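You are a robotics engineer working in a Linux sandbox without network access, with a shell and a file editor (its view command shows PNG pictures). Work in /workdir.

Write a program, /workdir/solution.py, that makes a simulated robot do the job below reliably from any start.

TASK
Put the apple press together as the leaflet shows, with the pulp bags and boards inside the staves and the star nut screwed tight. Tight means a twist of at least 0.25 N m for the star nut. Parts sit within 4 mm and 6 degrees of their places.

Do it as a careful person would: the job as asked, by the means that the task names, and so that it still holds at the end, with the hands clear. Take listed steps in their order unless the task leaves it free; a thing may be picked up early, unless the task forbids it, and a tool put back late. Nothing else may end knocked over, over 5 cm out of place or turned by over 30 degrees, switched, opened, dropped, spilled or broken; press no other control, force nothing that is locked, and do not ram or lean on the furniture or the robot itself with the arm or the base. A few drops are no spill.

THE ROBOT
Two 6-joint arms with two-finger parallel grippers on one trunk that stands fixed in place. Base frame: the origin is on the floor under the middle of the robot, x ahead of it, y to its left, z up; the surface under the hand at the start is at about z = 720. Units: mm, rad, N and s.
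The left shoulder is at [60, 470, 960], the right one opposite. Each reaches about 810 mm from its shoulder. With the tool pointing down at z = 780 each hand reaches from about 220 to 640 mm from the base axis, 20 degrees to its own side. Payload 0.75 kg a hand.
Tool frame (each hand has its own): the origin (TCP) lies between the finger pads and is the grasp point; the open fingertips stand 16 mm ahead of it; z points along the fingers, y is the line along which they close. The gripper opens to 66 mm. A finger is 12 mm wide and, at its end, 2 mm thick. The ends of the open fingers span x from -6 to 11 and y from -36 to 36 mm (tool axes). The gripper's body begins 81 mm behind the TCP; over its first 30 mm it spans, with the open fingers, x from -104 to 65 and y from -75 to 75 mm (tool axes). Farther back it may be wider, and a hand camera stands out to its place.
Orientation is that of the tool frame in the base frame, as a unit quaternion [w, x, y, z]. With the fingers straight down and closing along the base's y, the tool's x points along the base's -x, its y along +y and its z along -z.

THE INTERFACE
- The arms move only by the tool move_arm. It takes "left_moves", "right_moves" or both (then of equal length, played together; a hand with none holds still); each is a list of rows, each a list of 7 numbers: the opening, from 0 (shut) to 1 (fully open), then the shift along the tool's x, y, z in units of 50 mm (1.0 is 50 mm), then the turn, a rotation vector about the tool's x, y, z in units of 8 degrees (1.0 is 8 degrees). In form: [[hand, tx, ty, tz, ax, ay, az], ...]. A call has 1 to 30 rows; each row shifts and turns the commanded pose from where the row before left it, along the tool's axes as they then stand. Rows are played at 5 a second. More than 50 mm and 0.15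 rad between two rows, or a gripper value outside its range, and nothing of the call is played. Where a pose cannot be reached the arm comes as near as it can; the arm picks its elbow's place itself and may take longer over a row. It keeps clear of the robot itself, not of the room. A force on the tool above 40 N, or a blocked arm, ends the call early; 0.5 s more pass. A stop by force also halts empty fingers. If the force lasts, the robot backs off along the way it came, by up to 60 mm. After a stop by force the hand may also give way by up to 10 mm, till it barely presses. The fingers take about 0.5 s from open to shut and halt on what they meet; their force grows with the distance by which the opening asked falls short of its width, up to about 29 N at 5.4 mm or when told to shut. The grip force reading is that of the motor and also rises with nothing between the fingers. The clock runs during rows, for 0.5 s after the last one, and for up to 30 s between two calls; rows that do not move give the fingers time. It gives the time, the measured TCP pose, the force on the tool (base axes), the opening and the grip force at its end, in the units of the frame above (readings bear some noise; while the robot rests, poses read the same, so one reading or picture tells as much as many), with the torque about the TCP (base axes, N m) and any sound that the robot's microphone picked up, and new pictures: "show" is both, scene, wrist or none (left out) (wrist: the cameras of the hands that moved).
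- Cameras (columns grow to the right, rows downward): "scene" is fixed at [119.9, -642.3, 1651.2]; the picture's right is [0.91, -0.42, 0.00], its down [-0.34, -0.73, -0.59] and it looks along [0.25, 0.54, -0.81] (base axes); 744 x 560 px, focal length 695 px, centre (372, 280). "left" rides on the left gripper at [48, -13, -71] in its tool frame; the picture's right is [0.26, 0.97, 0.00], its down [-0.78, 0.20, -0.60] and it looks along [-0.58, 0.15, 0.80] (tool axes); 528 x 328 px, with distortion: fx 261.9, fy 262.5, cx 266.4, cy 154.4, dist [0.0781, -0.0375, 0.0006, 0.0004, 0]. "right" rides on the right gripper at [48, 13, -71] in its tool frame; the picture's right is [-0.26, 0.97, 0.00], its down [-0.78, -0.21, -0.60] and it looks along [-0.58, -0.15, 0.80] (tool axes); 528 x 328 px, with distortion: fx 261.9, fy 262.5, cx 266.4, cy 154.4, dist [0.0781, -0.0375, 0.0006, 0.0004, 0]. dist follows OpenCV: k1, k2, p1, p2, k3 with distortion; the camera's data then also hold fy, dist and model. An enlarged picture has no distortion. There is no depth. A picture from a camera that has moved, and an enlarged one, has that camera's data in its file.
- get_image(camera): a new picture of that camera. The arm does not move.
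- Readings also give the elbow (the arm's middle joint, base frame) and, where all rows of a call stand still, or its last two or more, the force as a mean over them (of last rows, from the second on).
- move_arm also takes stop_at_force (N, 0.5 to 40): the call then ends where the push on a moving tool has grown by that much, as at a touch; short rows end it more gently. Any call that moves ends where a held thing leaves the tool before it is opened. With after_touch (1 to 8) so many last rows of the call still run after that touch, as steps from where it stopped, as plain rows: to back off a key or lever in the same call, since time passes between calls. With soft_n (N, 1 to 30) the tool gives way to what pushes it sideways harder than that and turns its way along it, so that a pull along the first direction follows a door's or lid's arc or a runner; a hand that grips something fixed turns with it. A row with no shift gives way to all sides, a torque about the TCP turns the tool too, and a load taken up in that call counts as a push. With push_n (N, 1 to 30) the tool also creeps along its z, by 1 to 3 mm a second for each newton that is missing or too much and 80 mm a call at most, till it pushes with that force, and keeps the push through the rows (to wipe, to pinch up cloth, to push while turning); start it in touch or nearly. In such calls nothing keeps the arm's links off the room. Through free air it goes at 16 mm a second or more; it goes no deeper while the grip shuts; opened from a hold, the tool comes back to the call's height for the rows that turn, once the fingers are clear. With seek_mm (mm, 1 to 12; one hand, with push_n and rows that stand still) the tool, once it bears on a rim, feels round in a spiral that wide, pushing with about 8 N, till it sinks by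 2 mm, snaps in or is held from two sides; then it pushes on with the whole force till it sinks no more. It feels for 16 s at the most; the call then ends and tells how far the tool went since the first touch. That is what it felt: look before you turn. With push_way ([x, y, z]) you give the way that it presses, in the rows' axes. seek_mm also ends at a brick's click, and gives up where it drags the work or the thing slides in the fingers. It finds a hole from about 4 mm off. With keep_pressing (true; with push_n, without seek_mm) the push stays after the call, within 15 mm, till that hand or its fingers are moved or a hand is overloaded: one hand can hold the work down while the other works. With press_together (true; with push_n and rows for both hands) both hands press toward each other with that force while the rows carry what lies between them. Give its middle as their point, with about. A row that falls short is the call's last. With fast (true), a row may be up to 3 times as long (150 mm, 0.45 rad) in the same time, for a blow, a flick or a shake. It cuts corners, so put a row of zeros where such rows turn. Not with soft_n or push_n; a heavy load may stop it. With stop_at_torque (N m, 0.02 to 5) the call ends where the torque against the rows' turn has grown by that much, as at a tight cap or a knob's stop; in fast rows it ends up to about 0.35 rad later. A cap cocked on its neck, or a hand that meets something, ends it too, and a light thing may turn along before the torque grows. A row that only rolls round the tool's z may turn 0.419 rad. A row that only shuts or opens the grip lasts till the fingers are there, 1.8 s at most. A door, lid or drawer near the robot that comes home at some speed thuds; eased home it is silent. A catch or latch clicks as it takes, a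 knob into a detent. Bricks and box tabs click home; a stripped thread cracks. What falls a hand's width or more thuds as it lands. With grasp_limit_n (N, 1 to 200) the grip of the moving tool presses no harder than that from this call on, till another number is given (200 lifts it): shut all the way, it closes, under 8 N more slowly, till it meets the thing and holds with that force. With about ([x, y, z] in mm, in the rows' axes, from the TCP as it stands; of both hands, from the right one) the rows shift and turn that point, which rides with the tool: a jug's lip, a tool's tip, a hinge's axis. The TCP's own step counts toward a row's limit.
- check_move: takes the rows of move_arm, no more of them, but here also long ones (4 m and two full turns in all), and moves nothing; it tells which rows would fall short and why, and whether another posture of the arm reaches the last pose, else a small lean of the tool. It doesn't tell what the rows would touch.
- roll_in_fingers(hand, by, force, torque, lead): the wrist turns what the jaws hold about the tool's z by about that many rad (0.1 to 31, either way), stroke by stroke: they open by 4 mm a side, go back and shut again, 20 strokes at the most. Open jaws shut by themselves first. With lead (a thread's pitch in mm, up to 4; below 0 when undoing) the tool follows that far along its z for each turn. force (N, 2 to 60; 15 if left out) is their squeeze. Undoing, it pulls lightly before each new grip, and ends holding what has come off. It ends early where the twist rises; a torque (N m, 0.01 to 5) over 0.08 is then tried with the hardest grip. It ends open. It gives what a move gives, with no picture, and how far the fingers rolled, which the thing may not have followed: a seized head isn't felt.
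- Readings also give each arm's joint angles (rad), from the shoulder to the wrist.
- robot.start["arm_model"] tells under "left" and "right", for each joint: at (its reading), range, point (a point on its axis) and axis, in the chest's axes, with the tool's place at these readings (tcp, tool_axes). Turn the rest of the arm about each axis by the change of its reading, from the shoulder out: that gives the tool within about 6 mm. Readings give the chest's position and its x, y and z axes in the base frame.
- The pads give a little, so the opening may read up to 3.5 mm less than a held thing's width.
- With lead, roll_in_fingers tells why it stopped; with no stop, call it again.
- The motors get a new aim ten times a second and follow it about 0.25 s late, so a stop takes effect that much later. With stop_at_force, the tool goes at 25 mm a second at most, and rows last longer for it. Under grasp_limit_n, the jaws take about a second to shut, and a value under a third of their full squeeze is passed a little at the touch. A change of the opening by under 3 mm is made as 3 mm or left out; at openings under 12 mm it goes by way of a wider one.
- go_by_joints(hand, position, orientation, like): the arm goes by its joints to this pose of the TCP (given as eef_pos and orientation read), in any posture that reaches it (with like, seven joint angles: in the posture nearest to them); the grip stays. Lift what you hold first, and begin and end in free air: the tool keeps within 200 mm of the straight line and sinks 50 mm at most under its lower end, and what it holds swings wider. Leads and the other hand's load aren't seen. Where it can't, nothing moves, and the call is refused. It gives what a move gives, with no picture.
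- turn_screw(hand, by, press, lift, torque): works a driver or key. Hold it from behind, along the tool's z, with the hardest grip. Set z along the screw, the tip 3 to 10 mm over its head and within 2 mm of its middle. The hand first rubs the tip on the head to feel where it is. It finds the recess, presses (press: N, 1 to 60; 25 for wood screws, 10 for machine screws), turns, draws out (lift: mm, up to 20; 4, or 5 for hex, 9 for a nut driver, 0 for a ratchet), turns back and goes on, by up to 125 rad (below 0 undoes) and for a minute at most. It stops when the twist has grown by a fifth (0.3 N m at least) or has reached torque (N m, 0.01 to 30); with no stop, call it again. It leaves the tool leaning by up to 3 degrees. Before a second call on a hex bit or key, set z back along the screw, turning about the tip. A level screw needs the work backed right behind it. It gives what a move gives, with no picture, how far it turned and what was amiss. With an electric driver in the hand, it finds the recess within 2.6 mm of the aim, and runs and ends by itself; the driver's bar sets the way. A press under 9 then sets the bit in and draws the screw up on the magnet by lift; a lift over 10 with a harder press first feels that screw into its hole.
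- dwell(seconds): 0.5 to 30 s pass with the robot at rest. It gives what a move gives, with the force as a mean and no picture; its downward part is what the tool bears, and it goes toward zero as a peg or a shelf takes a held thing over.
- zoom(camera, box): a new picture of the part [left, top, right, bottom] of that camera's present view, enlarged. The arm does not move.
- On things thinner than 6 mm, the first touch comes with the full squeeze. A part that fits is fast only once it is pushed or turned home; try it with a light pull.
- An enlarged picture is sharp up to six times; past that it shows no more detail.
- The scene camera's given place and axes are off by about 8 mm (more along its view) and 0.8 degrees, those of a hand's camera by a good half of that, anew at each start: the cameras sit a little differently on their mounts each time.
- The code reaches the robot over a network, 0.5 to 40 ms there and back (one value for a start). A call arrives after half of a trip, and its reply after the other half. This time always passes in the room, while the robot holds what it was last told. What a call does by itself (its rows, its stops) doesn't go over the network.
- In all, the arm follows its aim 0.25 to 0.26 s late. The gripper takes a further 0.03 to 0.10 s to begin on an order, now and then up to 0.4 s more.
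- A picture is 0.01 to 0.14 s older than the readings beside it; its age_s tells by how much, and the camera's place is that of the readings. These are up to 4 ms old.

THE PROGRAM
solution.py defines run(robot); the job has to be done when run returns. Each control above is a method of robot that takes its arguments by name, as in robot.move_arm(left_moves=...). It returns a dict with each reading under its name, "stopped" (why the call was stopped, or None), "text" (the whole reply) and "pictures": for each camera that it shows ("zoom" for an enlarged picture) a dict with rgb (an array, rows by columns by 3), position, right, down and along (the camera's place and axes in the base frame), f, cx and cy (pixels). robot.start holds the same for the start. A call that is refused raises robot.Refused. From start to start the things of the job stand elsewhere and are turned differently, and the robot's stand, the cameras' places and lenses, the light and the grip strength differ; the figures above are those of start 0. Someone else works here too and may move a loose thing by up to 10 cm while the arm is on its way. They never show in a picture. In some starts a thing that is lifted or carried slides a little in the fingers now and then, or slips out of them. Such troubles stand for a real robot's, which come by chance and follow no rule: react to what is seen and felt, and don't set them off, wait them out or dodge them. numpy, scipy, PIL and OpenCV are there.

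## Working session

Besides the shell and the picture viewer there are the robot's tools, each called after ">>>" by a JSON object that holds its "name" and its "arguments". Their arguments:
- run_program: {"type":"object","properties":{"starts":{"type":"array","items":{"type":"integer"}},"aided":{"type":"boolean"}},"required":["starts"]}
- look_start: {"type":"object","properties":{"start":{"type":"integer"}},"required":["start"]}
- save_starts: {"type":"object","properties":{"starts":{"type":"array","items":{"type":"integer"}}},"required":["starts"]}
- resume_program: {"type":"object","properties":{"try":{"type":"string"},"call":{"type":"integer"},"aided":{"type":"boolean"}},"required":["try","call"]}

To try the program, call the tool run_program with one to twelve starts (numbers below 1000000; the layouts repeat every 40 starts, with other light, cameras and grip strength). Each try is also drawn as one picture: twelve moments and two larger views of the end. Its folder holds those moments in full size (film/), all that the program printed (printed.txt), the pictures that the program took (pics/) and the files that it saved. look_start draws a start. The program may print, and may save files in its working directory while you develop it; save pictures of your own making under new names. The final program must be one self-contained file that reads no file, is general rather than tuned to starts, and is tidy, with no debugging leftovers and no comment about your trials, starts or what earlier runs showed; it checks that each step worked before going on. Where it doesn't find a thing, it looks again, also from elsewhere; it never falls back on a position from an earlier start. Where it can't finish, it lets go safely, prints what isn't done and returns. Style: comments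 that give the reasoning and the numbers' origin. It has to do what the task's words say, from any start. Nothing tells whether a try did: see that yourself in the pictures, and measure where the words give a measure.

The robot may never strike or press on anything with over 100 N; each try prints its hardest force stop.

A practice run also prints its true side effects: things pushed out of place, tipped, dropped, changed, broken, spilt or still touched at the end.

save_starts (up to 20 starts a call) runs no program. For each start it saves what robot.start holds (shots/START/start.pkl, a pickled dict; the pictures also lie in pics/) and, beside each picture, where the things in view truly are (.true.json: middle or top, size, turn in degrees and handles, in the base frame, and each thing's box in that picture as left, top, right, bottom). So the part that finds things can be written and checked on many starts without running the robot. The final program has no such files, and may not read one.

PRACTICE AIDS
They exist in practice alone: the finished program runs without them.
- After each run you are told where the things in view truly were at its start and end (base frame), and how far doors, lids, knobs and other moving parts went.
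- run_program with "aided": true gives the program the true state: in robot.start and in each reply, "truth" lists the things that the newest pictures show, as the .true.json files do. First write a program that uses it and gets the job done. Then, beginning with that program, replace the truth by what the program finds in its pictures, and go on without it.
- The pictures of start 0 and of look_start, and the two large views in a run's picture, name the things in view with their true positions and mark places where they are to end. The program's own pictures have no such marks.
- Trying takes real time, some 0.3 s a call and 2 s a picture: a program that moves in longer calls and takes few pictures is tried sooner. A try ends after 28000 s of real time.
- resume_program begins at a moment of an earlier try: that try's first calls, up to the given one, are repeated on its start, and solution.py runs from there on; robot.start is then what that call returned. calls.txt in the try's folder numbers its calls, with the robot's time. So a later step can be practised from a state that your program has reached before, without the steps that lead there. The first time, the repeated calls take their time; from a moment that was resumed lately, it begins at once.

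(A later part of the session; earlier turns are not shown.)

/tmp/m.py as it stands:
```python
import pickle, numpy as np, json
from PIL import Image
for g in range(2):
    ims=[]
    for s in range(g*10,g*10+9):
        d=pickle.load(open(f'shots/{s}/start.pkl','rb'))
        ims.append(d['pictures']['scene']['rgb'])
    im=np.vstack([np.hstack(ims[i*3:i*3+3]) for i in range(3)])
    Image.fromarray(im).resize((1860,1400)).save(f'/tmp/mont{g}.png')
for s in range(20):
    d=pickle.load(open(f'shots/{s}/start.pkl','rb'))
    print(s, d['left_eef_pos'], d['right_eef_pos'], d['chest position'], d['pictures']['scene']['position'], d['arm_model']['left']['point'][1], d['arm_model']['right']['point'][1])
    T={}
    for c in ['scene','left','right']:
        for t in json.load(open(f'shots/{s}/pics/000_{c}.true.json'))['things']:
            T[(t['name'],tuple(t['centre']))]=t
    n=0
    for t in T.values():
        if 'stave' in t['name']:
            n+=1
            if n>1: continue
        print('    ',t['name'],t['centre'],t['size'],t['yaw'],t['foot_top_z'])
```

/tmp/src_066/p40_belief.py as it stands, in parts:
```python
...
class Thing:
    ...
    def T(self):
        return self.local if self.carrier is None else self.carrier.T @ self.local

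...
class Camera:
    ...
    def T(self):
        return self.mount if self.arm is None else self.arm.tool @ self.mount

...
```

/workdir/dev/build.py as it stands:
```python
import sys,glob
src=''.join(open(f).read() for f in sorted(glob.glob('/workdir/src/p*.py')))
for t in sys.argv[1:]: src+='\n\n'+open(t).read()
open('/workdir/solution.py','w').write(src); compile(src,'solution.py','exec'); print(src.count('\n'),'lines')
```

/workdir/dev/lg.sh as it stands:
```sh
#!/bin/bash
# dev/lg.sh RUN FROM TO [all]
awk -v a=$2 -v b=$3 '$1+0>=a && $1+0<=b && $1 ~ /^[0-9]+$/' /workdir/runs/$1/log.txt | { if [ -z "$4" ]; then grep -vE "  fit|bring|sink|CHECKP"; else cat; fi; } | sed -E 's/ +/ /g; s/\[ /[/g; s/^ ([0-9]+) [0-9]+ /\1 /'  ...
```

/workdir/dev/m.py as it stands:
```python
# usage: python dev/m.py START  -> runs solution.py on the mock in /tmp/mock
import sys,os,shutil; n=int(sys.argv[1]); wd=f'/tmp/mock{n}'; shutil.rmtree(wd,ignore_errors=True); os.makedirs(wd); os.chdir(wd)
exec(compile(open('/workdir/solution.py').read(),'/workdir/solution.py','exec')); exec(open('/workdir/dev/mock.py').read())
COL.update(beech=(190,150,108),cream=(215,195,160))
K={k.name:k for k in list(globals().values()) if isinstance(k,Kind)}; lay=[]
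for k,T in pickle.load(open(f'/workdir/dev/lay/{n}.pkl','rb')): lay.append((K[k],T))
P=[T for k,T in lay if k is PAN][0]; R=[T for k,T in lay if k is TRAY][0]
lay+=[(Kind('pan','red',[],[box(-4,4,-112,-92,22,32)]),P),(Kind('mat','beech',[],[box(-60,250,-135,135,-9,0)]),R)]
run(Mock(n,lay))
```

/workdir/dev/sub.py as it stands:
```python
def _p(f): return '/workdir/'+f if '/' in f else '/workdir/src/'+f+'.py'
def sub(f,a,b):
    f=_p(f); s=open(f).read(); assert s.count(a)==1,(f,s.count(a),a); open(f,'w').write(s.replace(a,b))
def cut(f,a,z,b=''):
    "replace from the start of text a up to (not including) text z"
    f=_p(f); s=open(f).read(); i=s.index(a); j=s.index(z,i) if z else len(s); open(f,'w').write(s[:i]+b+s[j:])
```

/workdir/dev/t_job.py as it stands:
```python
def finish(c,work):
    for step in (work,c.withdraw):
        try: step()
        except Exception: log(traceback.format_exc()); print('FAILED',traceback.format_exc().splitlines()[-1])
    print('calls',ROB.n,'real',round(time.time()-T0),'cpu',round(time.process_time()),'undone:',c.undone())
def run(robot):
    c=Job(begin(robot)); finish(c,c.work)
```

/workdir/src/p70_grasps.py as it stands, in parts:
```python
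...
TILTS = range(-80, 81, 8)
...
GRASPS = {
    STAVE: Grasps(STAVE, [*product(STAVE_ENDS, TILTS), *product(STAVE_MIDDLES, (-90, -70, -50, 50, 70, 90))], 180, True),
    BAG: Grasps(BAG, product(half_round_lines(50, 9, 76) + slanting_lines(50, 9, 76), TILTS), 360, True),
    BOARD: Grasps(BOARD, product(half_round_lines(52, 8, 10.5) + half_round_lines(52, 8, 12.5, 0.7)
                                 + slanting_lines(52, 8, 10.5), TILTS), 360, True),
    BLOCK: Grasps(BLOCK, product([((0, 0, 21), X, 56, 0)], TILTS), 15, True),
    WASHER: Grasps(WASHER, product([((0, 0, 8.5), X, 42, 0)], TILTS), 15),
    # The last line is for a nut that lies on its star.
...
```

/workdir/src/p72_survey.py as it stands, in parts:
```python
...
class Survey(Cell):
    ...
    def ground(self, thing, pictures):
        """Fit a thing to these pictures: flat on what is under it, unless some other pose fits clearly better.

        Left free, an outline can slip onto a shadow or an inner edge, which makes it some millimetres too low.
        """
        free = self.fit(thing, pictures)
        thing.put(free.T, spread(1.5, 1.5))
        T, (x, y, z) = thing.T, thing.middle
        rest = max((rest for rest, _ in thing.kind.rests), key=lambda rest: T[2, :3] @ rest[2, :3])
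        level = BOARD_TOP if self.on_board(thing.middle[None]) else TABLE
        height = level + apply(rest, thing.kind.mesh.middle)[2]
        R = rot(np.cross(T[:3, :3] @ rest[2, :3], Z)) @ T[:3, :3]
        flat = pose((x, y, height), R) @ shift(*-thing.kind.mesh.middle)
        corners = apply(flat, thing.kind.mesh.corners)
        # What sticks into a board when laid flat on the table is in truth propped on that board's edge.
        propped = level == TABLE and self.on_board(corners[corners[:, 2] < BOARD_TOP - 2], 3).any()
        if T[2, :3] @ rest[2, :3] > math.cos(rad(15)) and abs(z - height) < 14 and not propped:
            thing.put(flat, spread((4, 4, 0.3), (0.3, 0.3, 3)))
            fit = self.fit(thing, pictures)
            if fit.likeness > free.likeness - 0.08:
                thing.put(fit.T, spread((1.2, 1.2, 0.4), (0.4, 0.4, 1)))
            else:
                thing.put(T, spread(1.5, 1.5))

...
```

>>> {"name": "resume_program", "arguments": {"try": "066_start14", "call": 217}}

```text
start 14: the program ran to its end; ended at 422 s after 76 calls; force stops 0; side effects: none; picture: runs/068_start14/film.png
truly, at the start (base frame, mm): apple press pan middle [462.0, 2.0, 810.0], turned 81.0 degrees; oak stave middle [331.0, 399.0, 789.0], turned -93.0 degrees; oak stave middle [329.0, 355.0, 789.0], turned -93.0 degrees; oak stave middle [327.0, 311.0, 789.0], turned -93.0 degrees; oak stave middle [325.0, 267.0, 789.0], turned -93.0 degrees; oak stave middle [323.0, 223.0, 789.0], turned -93.0 degrees; oak stave middle [320.0, 179.0, 789.0], turned -93.0 degrees; oak stave middle [393.0, 396.0, 789.0], turned -93.0 degrees; oak stave middle [391.0, 352.0, 789.0], turned -93.0 degrees; oak stave middle [389.0, 308.0,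 789.0], turned -93.0 degrees; oak stave middle [387.0, 264.0, 789.0], turned -93.0 degrees; oak stave middle [384.0, 220.0, 789.0], turned -93.0 degrees; oak stave middle [382.0, 176.0, 789.0], turned -93.0 degrees; basket hoop middle [502.0, 216.0, 751.0], turned -78.0 degrees; pulp bag middle [317.0, -210.0, 771.0], turned -33.0 degrees; half-round pressing board middle [527.0, -198.0, 737.0], turned -35.0 degrees
truly, at the end (base frame, mm): apple press pan middle [462.0, 2.0, 810.0], turned 81.0 degrees; oak stave middle [331.0, 399.0, 789.0], turned -93.0 degrees; oak stave middle [329.0, 355.0, 789.0], turned -93.0 degrees; oak stave middle [327.0, 311.0, 789.0], turned -93.0 degrees; oak stave middle [325.0, 267.0, 789.0], turned -93.0 degrees; oak stave middle [323.0, 223.0, 789.0], turned -93.0 degrees; oak stave middle [320.0, 179.0, 789.0], turned -93.0 degrees; oak stave middle [393.0, 396.0, 789.0], turned -93.0 degrees; oak stave middle [391.0, 352.0, 789.0], turned -93.0 degrees; oak stave middle [389.0, 308.0, 789.0], turned -93.0 degrees; oak stave middle [387.0, 264.0, 789.0], turned -93.0 degrees; oak stave middle [384.0, 220.0, 789.0], turned -93.0 degrees; oak stave middle [382.0, 176.0, 789.0], turned -93.0 degrees; basket hoop middle [502.0, 216.0, 751.0], turned -78.0 degrees; pulp bag middle [423.0, 6.0, 792.0], turned 81.0 degrees; half-round pressing board middle [422.0, 9.0, 843.0], turned 81.0 degrees
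calls 276 real 465 cpu 19 seated 4
```

```bash
cd /workdir; dev/lg.sh 068_start14 200 300 | head -30; ls -l --time-style=full-iso runs/067_start18/ck_* runs/068_start14/ck_* | awk '{print $7,$9}'; tail -3 runs/067_start18/calls.txt; grep -h calls runs/066_*/printed.txt | cut -c1-40
```

```text
200 readings differ
202 order
202 order board6
202 plan board6 right [548.46 -294.81 734.16] -> board6 [454.65 6.11 834.91] cost 2.88 tilt 16 w 40.79 way [24.71 -3.84 26.99]
208 LOST board [548.46 -294.81 734.16] 
212 confirm ['board'] false: ['board']
222 cover 5
222 candidates board 0.60 (469,-263) l91 | 0.58 (469,-264) l91 | 0.49 (472,-254) l91 | 0.37 (509,-179) l89 | 0.27 (471,-262) l92
226 confirm ['board'] false: []
226 FOUND board [468.63 -264.47 750.84] lean 90.19
238 make True right board cost 0.14 w 14.00 end [494.68 -279.58 736.88] lean 179.81 axis [-0. 0. -1.] F [3.9 3.3 -3.9]
238 LOST board [494.68 -279.58 736.88] 
242 confirm ['board'] false: []
242 FOUND board [494.88 -279.62 735.14] lean 177.78
242 plan board6 right [494.88 -279.62 735.14] -> board6 [454.64 6.09 834.96] cost 3.73 tilt 24 w 42.35 way [24.71 -3.84 26.99]
250 take True width 40.70 of 42.35
257 arrive False off [0.7 25.69 27.87] [-1.95 0.05 7.64] grasp off 3.6 mm 7.8 deg
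257 deliver False off [0.7 25.69 27.87] [-1.95 0.05 7.64]
257 plan board6 right held -> board6 [454.68 6. 834.95] cost 3.95 tilt 24 w 41.70 way [24.71 -3.84 26.99]
268 arrive True off [-0.54 -0.13 6.47] [0.31 0.3 0.8 ] grasp off 2.0 mm 0.7 deg
273 deliver True off [-0.51 -0.91 0.7 ] [0.28 0.31 0.9 ]
276 FILLED board6 misfit 0.7 mm 1.2 deg
06:43:13.855337620 runs/067_start18/ck_537.pkl
06:45:26.558524290 runs/067_start18/ck_586.pkl
06:46:56.765122283 runs/067_start18/ck_618.pkl
06:48:31.955429239 runs/067_start18/ck_658.pkl
06:49:51.075394673 runs/067_start18/ck_692.pkl
06:54:07.747323225 runs/067_start18/ck_780.pkl
06:55:15.600998150 runs/067_start18/ck_812.pkl
06:56:25.515653183 runs/067_start18/ck_845.pkl
07:05:48.695106655 runs/068_start14/ck_276.pkl
843 1141.9 s zoom
844 1141.9 s zoom
845 1142.0 s zoom
calls 961 real 3210 cpu 145 undone: 
calls 1406 real 4145 cpu 225 undone: 
calls 1156 real 3740 cpu 202 undone: 
calls 277 real 946 cpu 108 undone: put i
calls 1157 real 3698 cpu 162 undone: 
calls 538 real 1783 cpu 238 undone: put 
calls 309 real 1263 cpu 272 undone: put 
calls 1253 real 3816 cpu 142 undone: 
calls 616 real 1823 cpu 169 undone: put 
calls 1351 real 4094 cpu 236 undone: 
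```

```bash
cd /workdir; python - <<'E'
exec(open('/workdir/dev/sub.py').read())
sub('p72_survey','''        rest = max((rest for rest, _ in thing.kind.rests), key=lambda rest: T[2, :3] @ rest[2, :3])
''','''        rest = max((rest @ S for rest, _ in thing.kind.rests for S in GRASPS[thing.kind].symmetries),
                   key=lambda rest: T[2, :3] @ rest[2, :3])
''')
sub('p70_grasps','product([((0, 0, 8.5), X, 42, 0)], TILTS), 15),','product([((0, 0, 8.5), X, 42, 0)], TILTS), 15, True),')
E
ls runs/066_start0 | grep -v ck_; ls runs/066_start0/film; ls dev; dev/lg.sh 067_start18 733 780 all | grep -v "fit "
```

```text
calls.txt
dbg
film
film.png
log.txt
pics
printed.txt
solution.py
00_0s.png
01_41s.png
02_79s.png
03_150s.png
04_216s.png
05_302s.png
06_379s.png
07_522s.png
08_726s.png
09_902s.png
10_1056s.png
11_1214s.png
build.py
cal9.pkl
cal9.py
d.py
dropsim.py
dv.py
e_lib.py
feas.py
feas2.py
feas3.py
h_job.py
harness.py
kin1.py
lay
lg.sh
lib0.py
m.py
mat1.py
mk.sh
mock.py
mont.py
pan1.py
pan2.py
pl.py
plansim.py
rt.py
servo.py
sh1.py
sh2.py
sh3.py
shape.py
sub.py
t_e1.py
t_e2.py
t_e3.py
t_e4.py
t_job.py
t_n1.py
t_n2.py
t_n3.py
t_n4.py
t_res.py
t_snap.py
t_survey.py
t_sv.py
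t_sv2.py
v0.py
why.py
x_bag.py
x_bag_press.py
x_board.py
x_coax.py
x_lib.py
733 bring (tool axes) [-3.43 0.04 1.32] -> [-0. 0.82 -1.31] 4
733 arrive True off [0.83 0.5 24.2 ] [-0.04 -0.28 -0.13] grasp off 1.2 mm 1.4 deg
735 sink 7.50 off [5.05 -5.35 17.96] [-1.22 -1.29 0.13] F [3.6 5.6 16. ]
737 enter False off [1.83 -13.83 16.21] [-1.55 -1.23 -0.59] F [0.7 0. 13.4]
738 deliver False off [-17.18 -14.51 58.3 ] [-1.55 -1.92 -0.75]
738 plan stave11 right held -> stave11 [520.35 -89.47 750.34] cost 0.84 tilt 23 w 9.80 way [-9.57 -19.87 54.98]
744 arrive False off [-20.76 15.66 55.34] [7.47 0.27 -0.27] grasp off 1.4 mm 7.4 deg
744 deliver False off [-20.76 15.66 55.34] [7.47 0.27 -0.27]
744 plan stave11 right held -> stave11 [520.35 -89.56 750.33] cost 1.71 tilt 30 w 9.80 way [-9.58 -19.87 54.98]
757 bring (tool axes) [-1.26 -0.34 0.03] -> [0.26 -0.13 1.59] 3
757 arrive True off [-0.12 -0.6 21.5 ] [0.02 -0.15 -0.15] grasp off 0.7 mm 1.0 deg
758 sink 7.50 off [3.66 -1.76 17.13] [-0.69 -0.5 0.42] F [0.8 3.2 11.9]
760 enter False off [3.51 -3.34 16.83] [-1.02 -0.37 0.78] F [-1.6 0. 10.9]
761 deliver False off [-15.33 -3.19 57.43] [-1.18 -0.61 0.77]
761 plan stave11 right held -> stave11 [520.37 -89.53 750.32] cost 3.12 tilt 31 w 9.80 way [-9.59 -19.87 54.98]
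771 bring (tool axes) [1.26 1.1 -1.22] -> [-0.72 -0.2 -1.26] 1
771 arrive True off [-0.21 0.06 24.45] [0.04 -0.02 -0.19] grasp off 0.5 mm 1.6 deg
773 sink 7.50 off [0.57 -0.96 6.39] [-0.17 -0.22 -0.22] F [0.5 1.7 2.3]
773 enter True off [0.57 -0.96 6.39] [-0.17 -0.22 -0.22] F [0.5 1.7 2.3]
774 sink -1.00 off [0.37 -1.1 -0.11] [-0.17 -0.13 -0.34] F [-0.2 1.3 4.3]
778 deliver True off [-0.1 -0.45 -0.14] [0.28 0.04 -0.53]
780 CHECKPOINT stave11
780 plan stave8 left [509.72 176.46 788.99] -> stave8 [491.59 -8.19 750.29] cost 2.33 tilt 48 w 22.00 way [-19.97 9.47 54.96]
```

```bash
cd /workdir && python dev/build.py dev/harness.py dev/h_job.py dev/t_job.py && wc -l solution.py src/*.py && (timeout 560 python dev/m.py 0 2>&1 | tail -30)
```

```text
3176 lines
  3176 solution.py
   102 src/p10_geometry.py
   165 src/p15_bodies.py
    73 src/p20_kinematics.py
   126 src/p30_shapes.py
   132 src/p40_belief.py
   302 src/p45_pictures.py
   241 src/p50_arm.py
   171 src/p60_cell.py
    73 src/p65_search.py
   193 src/p70_grasps.py
   416 src/p72_survey.py
   199 src/p74_plans.py
   290 src/p75_hands.py
   251 src/p80_shoves.py
   285 src/p90_job.py
  6195 total
FAILED Stuck: the nut would not come tight
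calls 981 real 148 cpu 185 undone: screw the nut tight
```

```bash
cd /workdir && rm -rf /tmp/src_069 && cp -r src /tmp/src_069 && df -h /workdir | tail -1 && ls runs | tail -5
```

```text
/dev/vda        252G  8.3G   73G  11% /
066_start5
066_start6
066_start7
067_start18
068_start14
```

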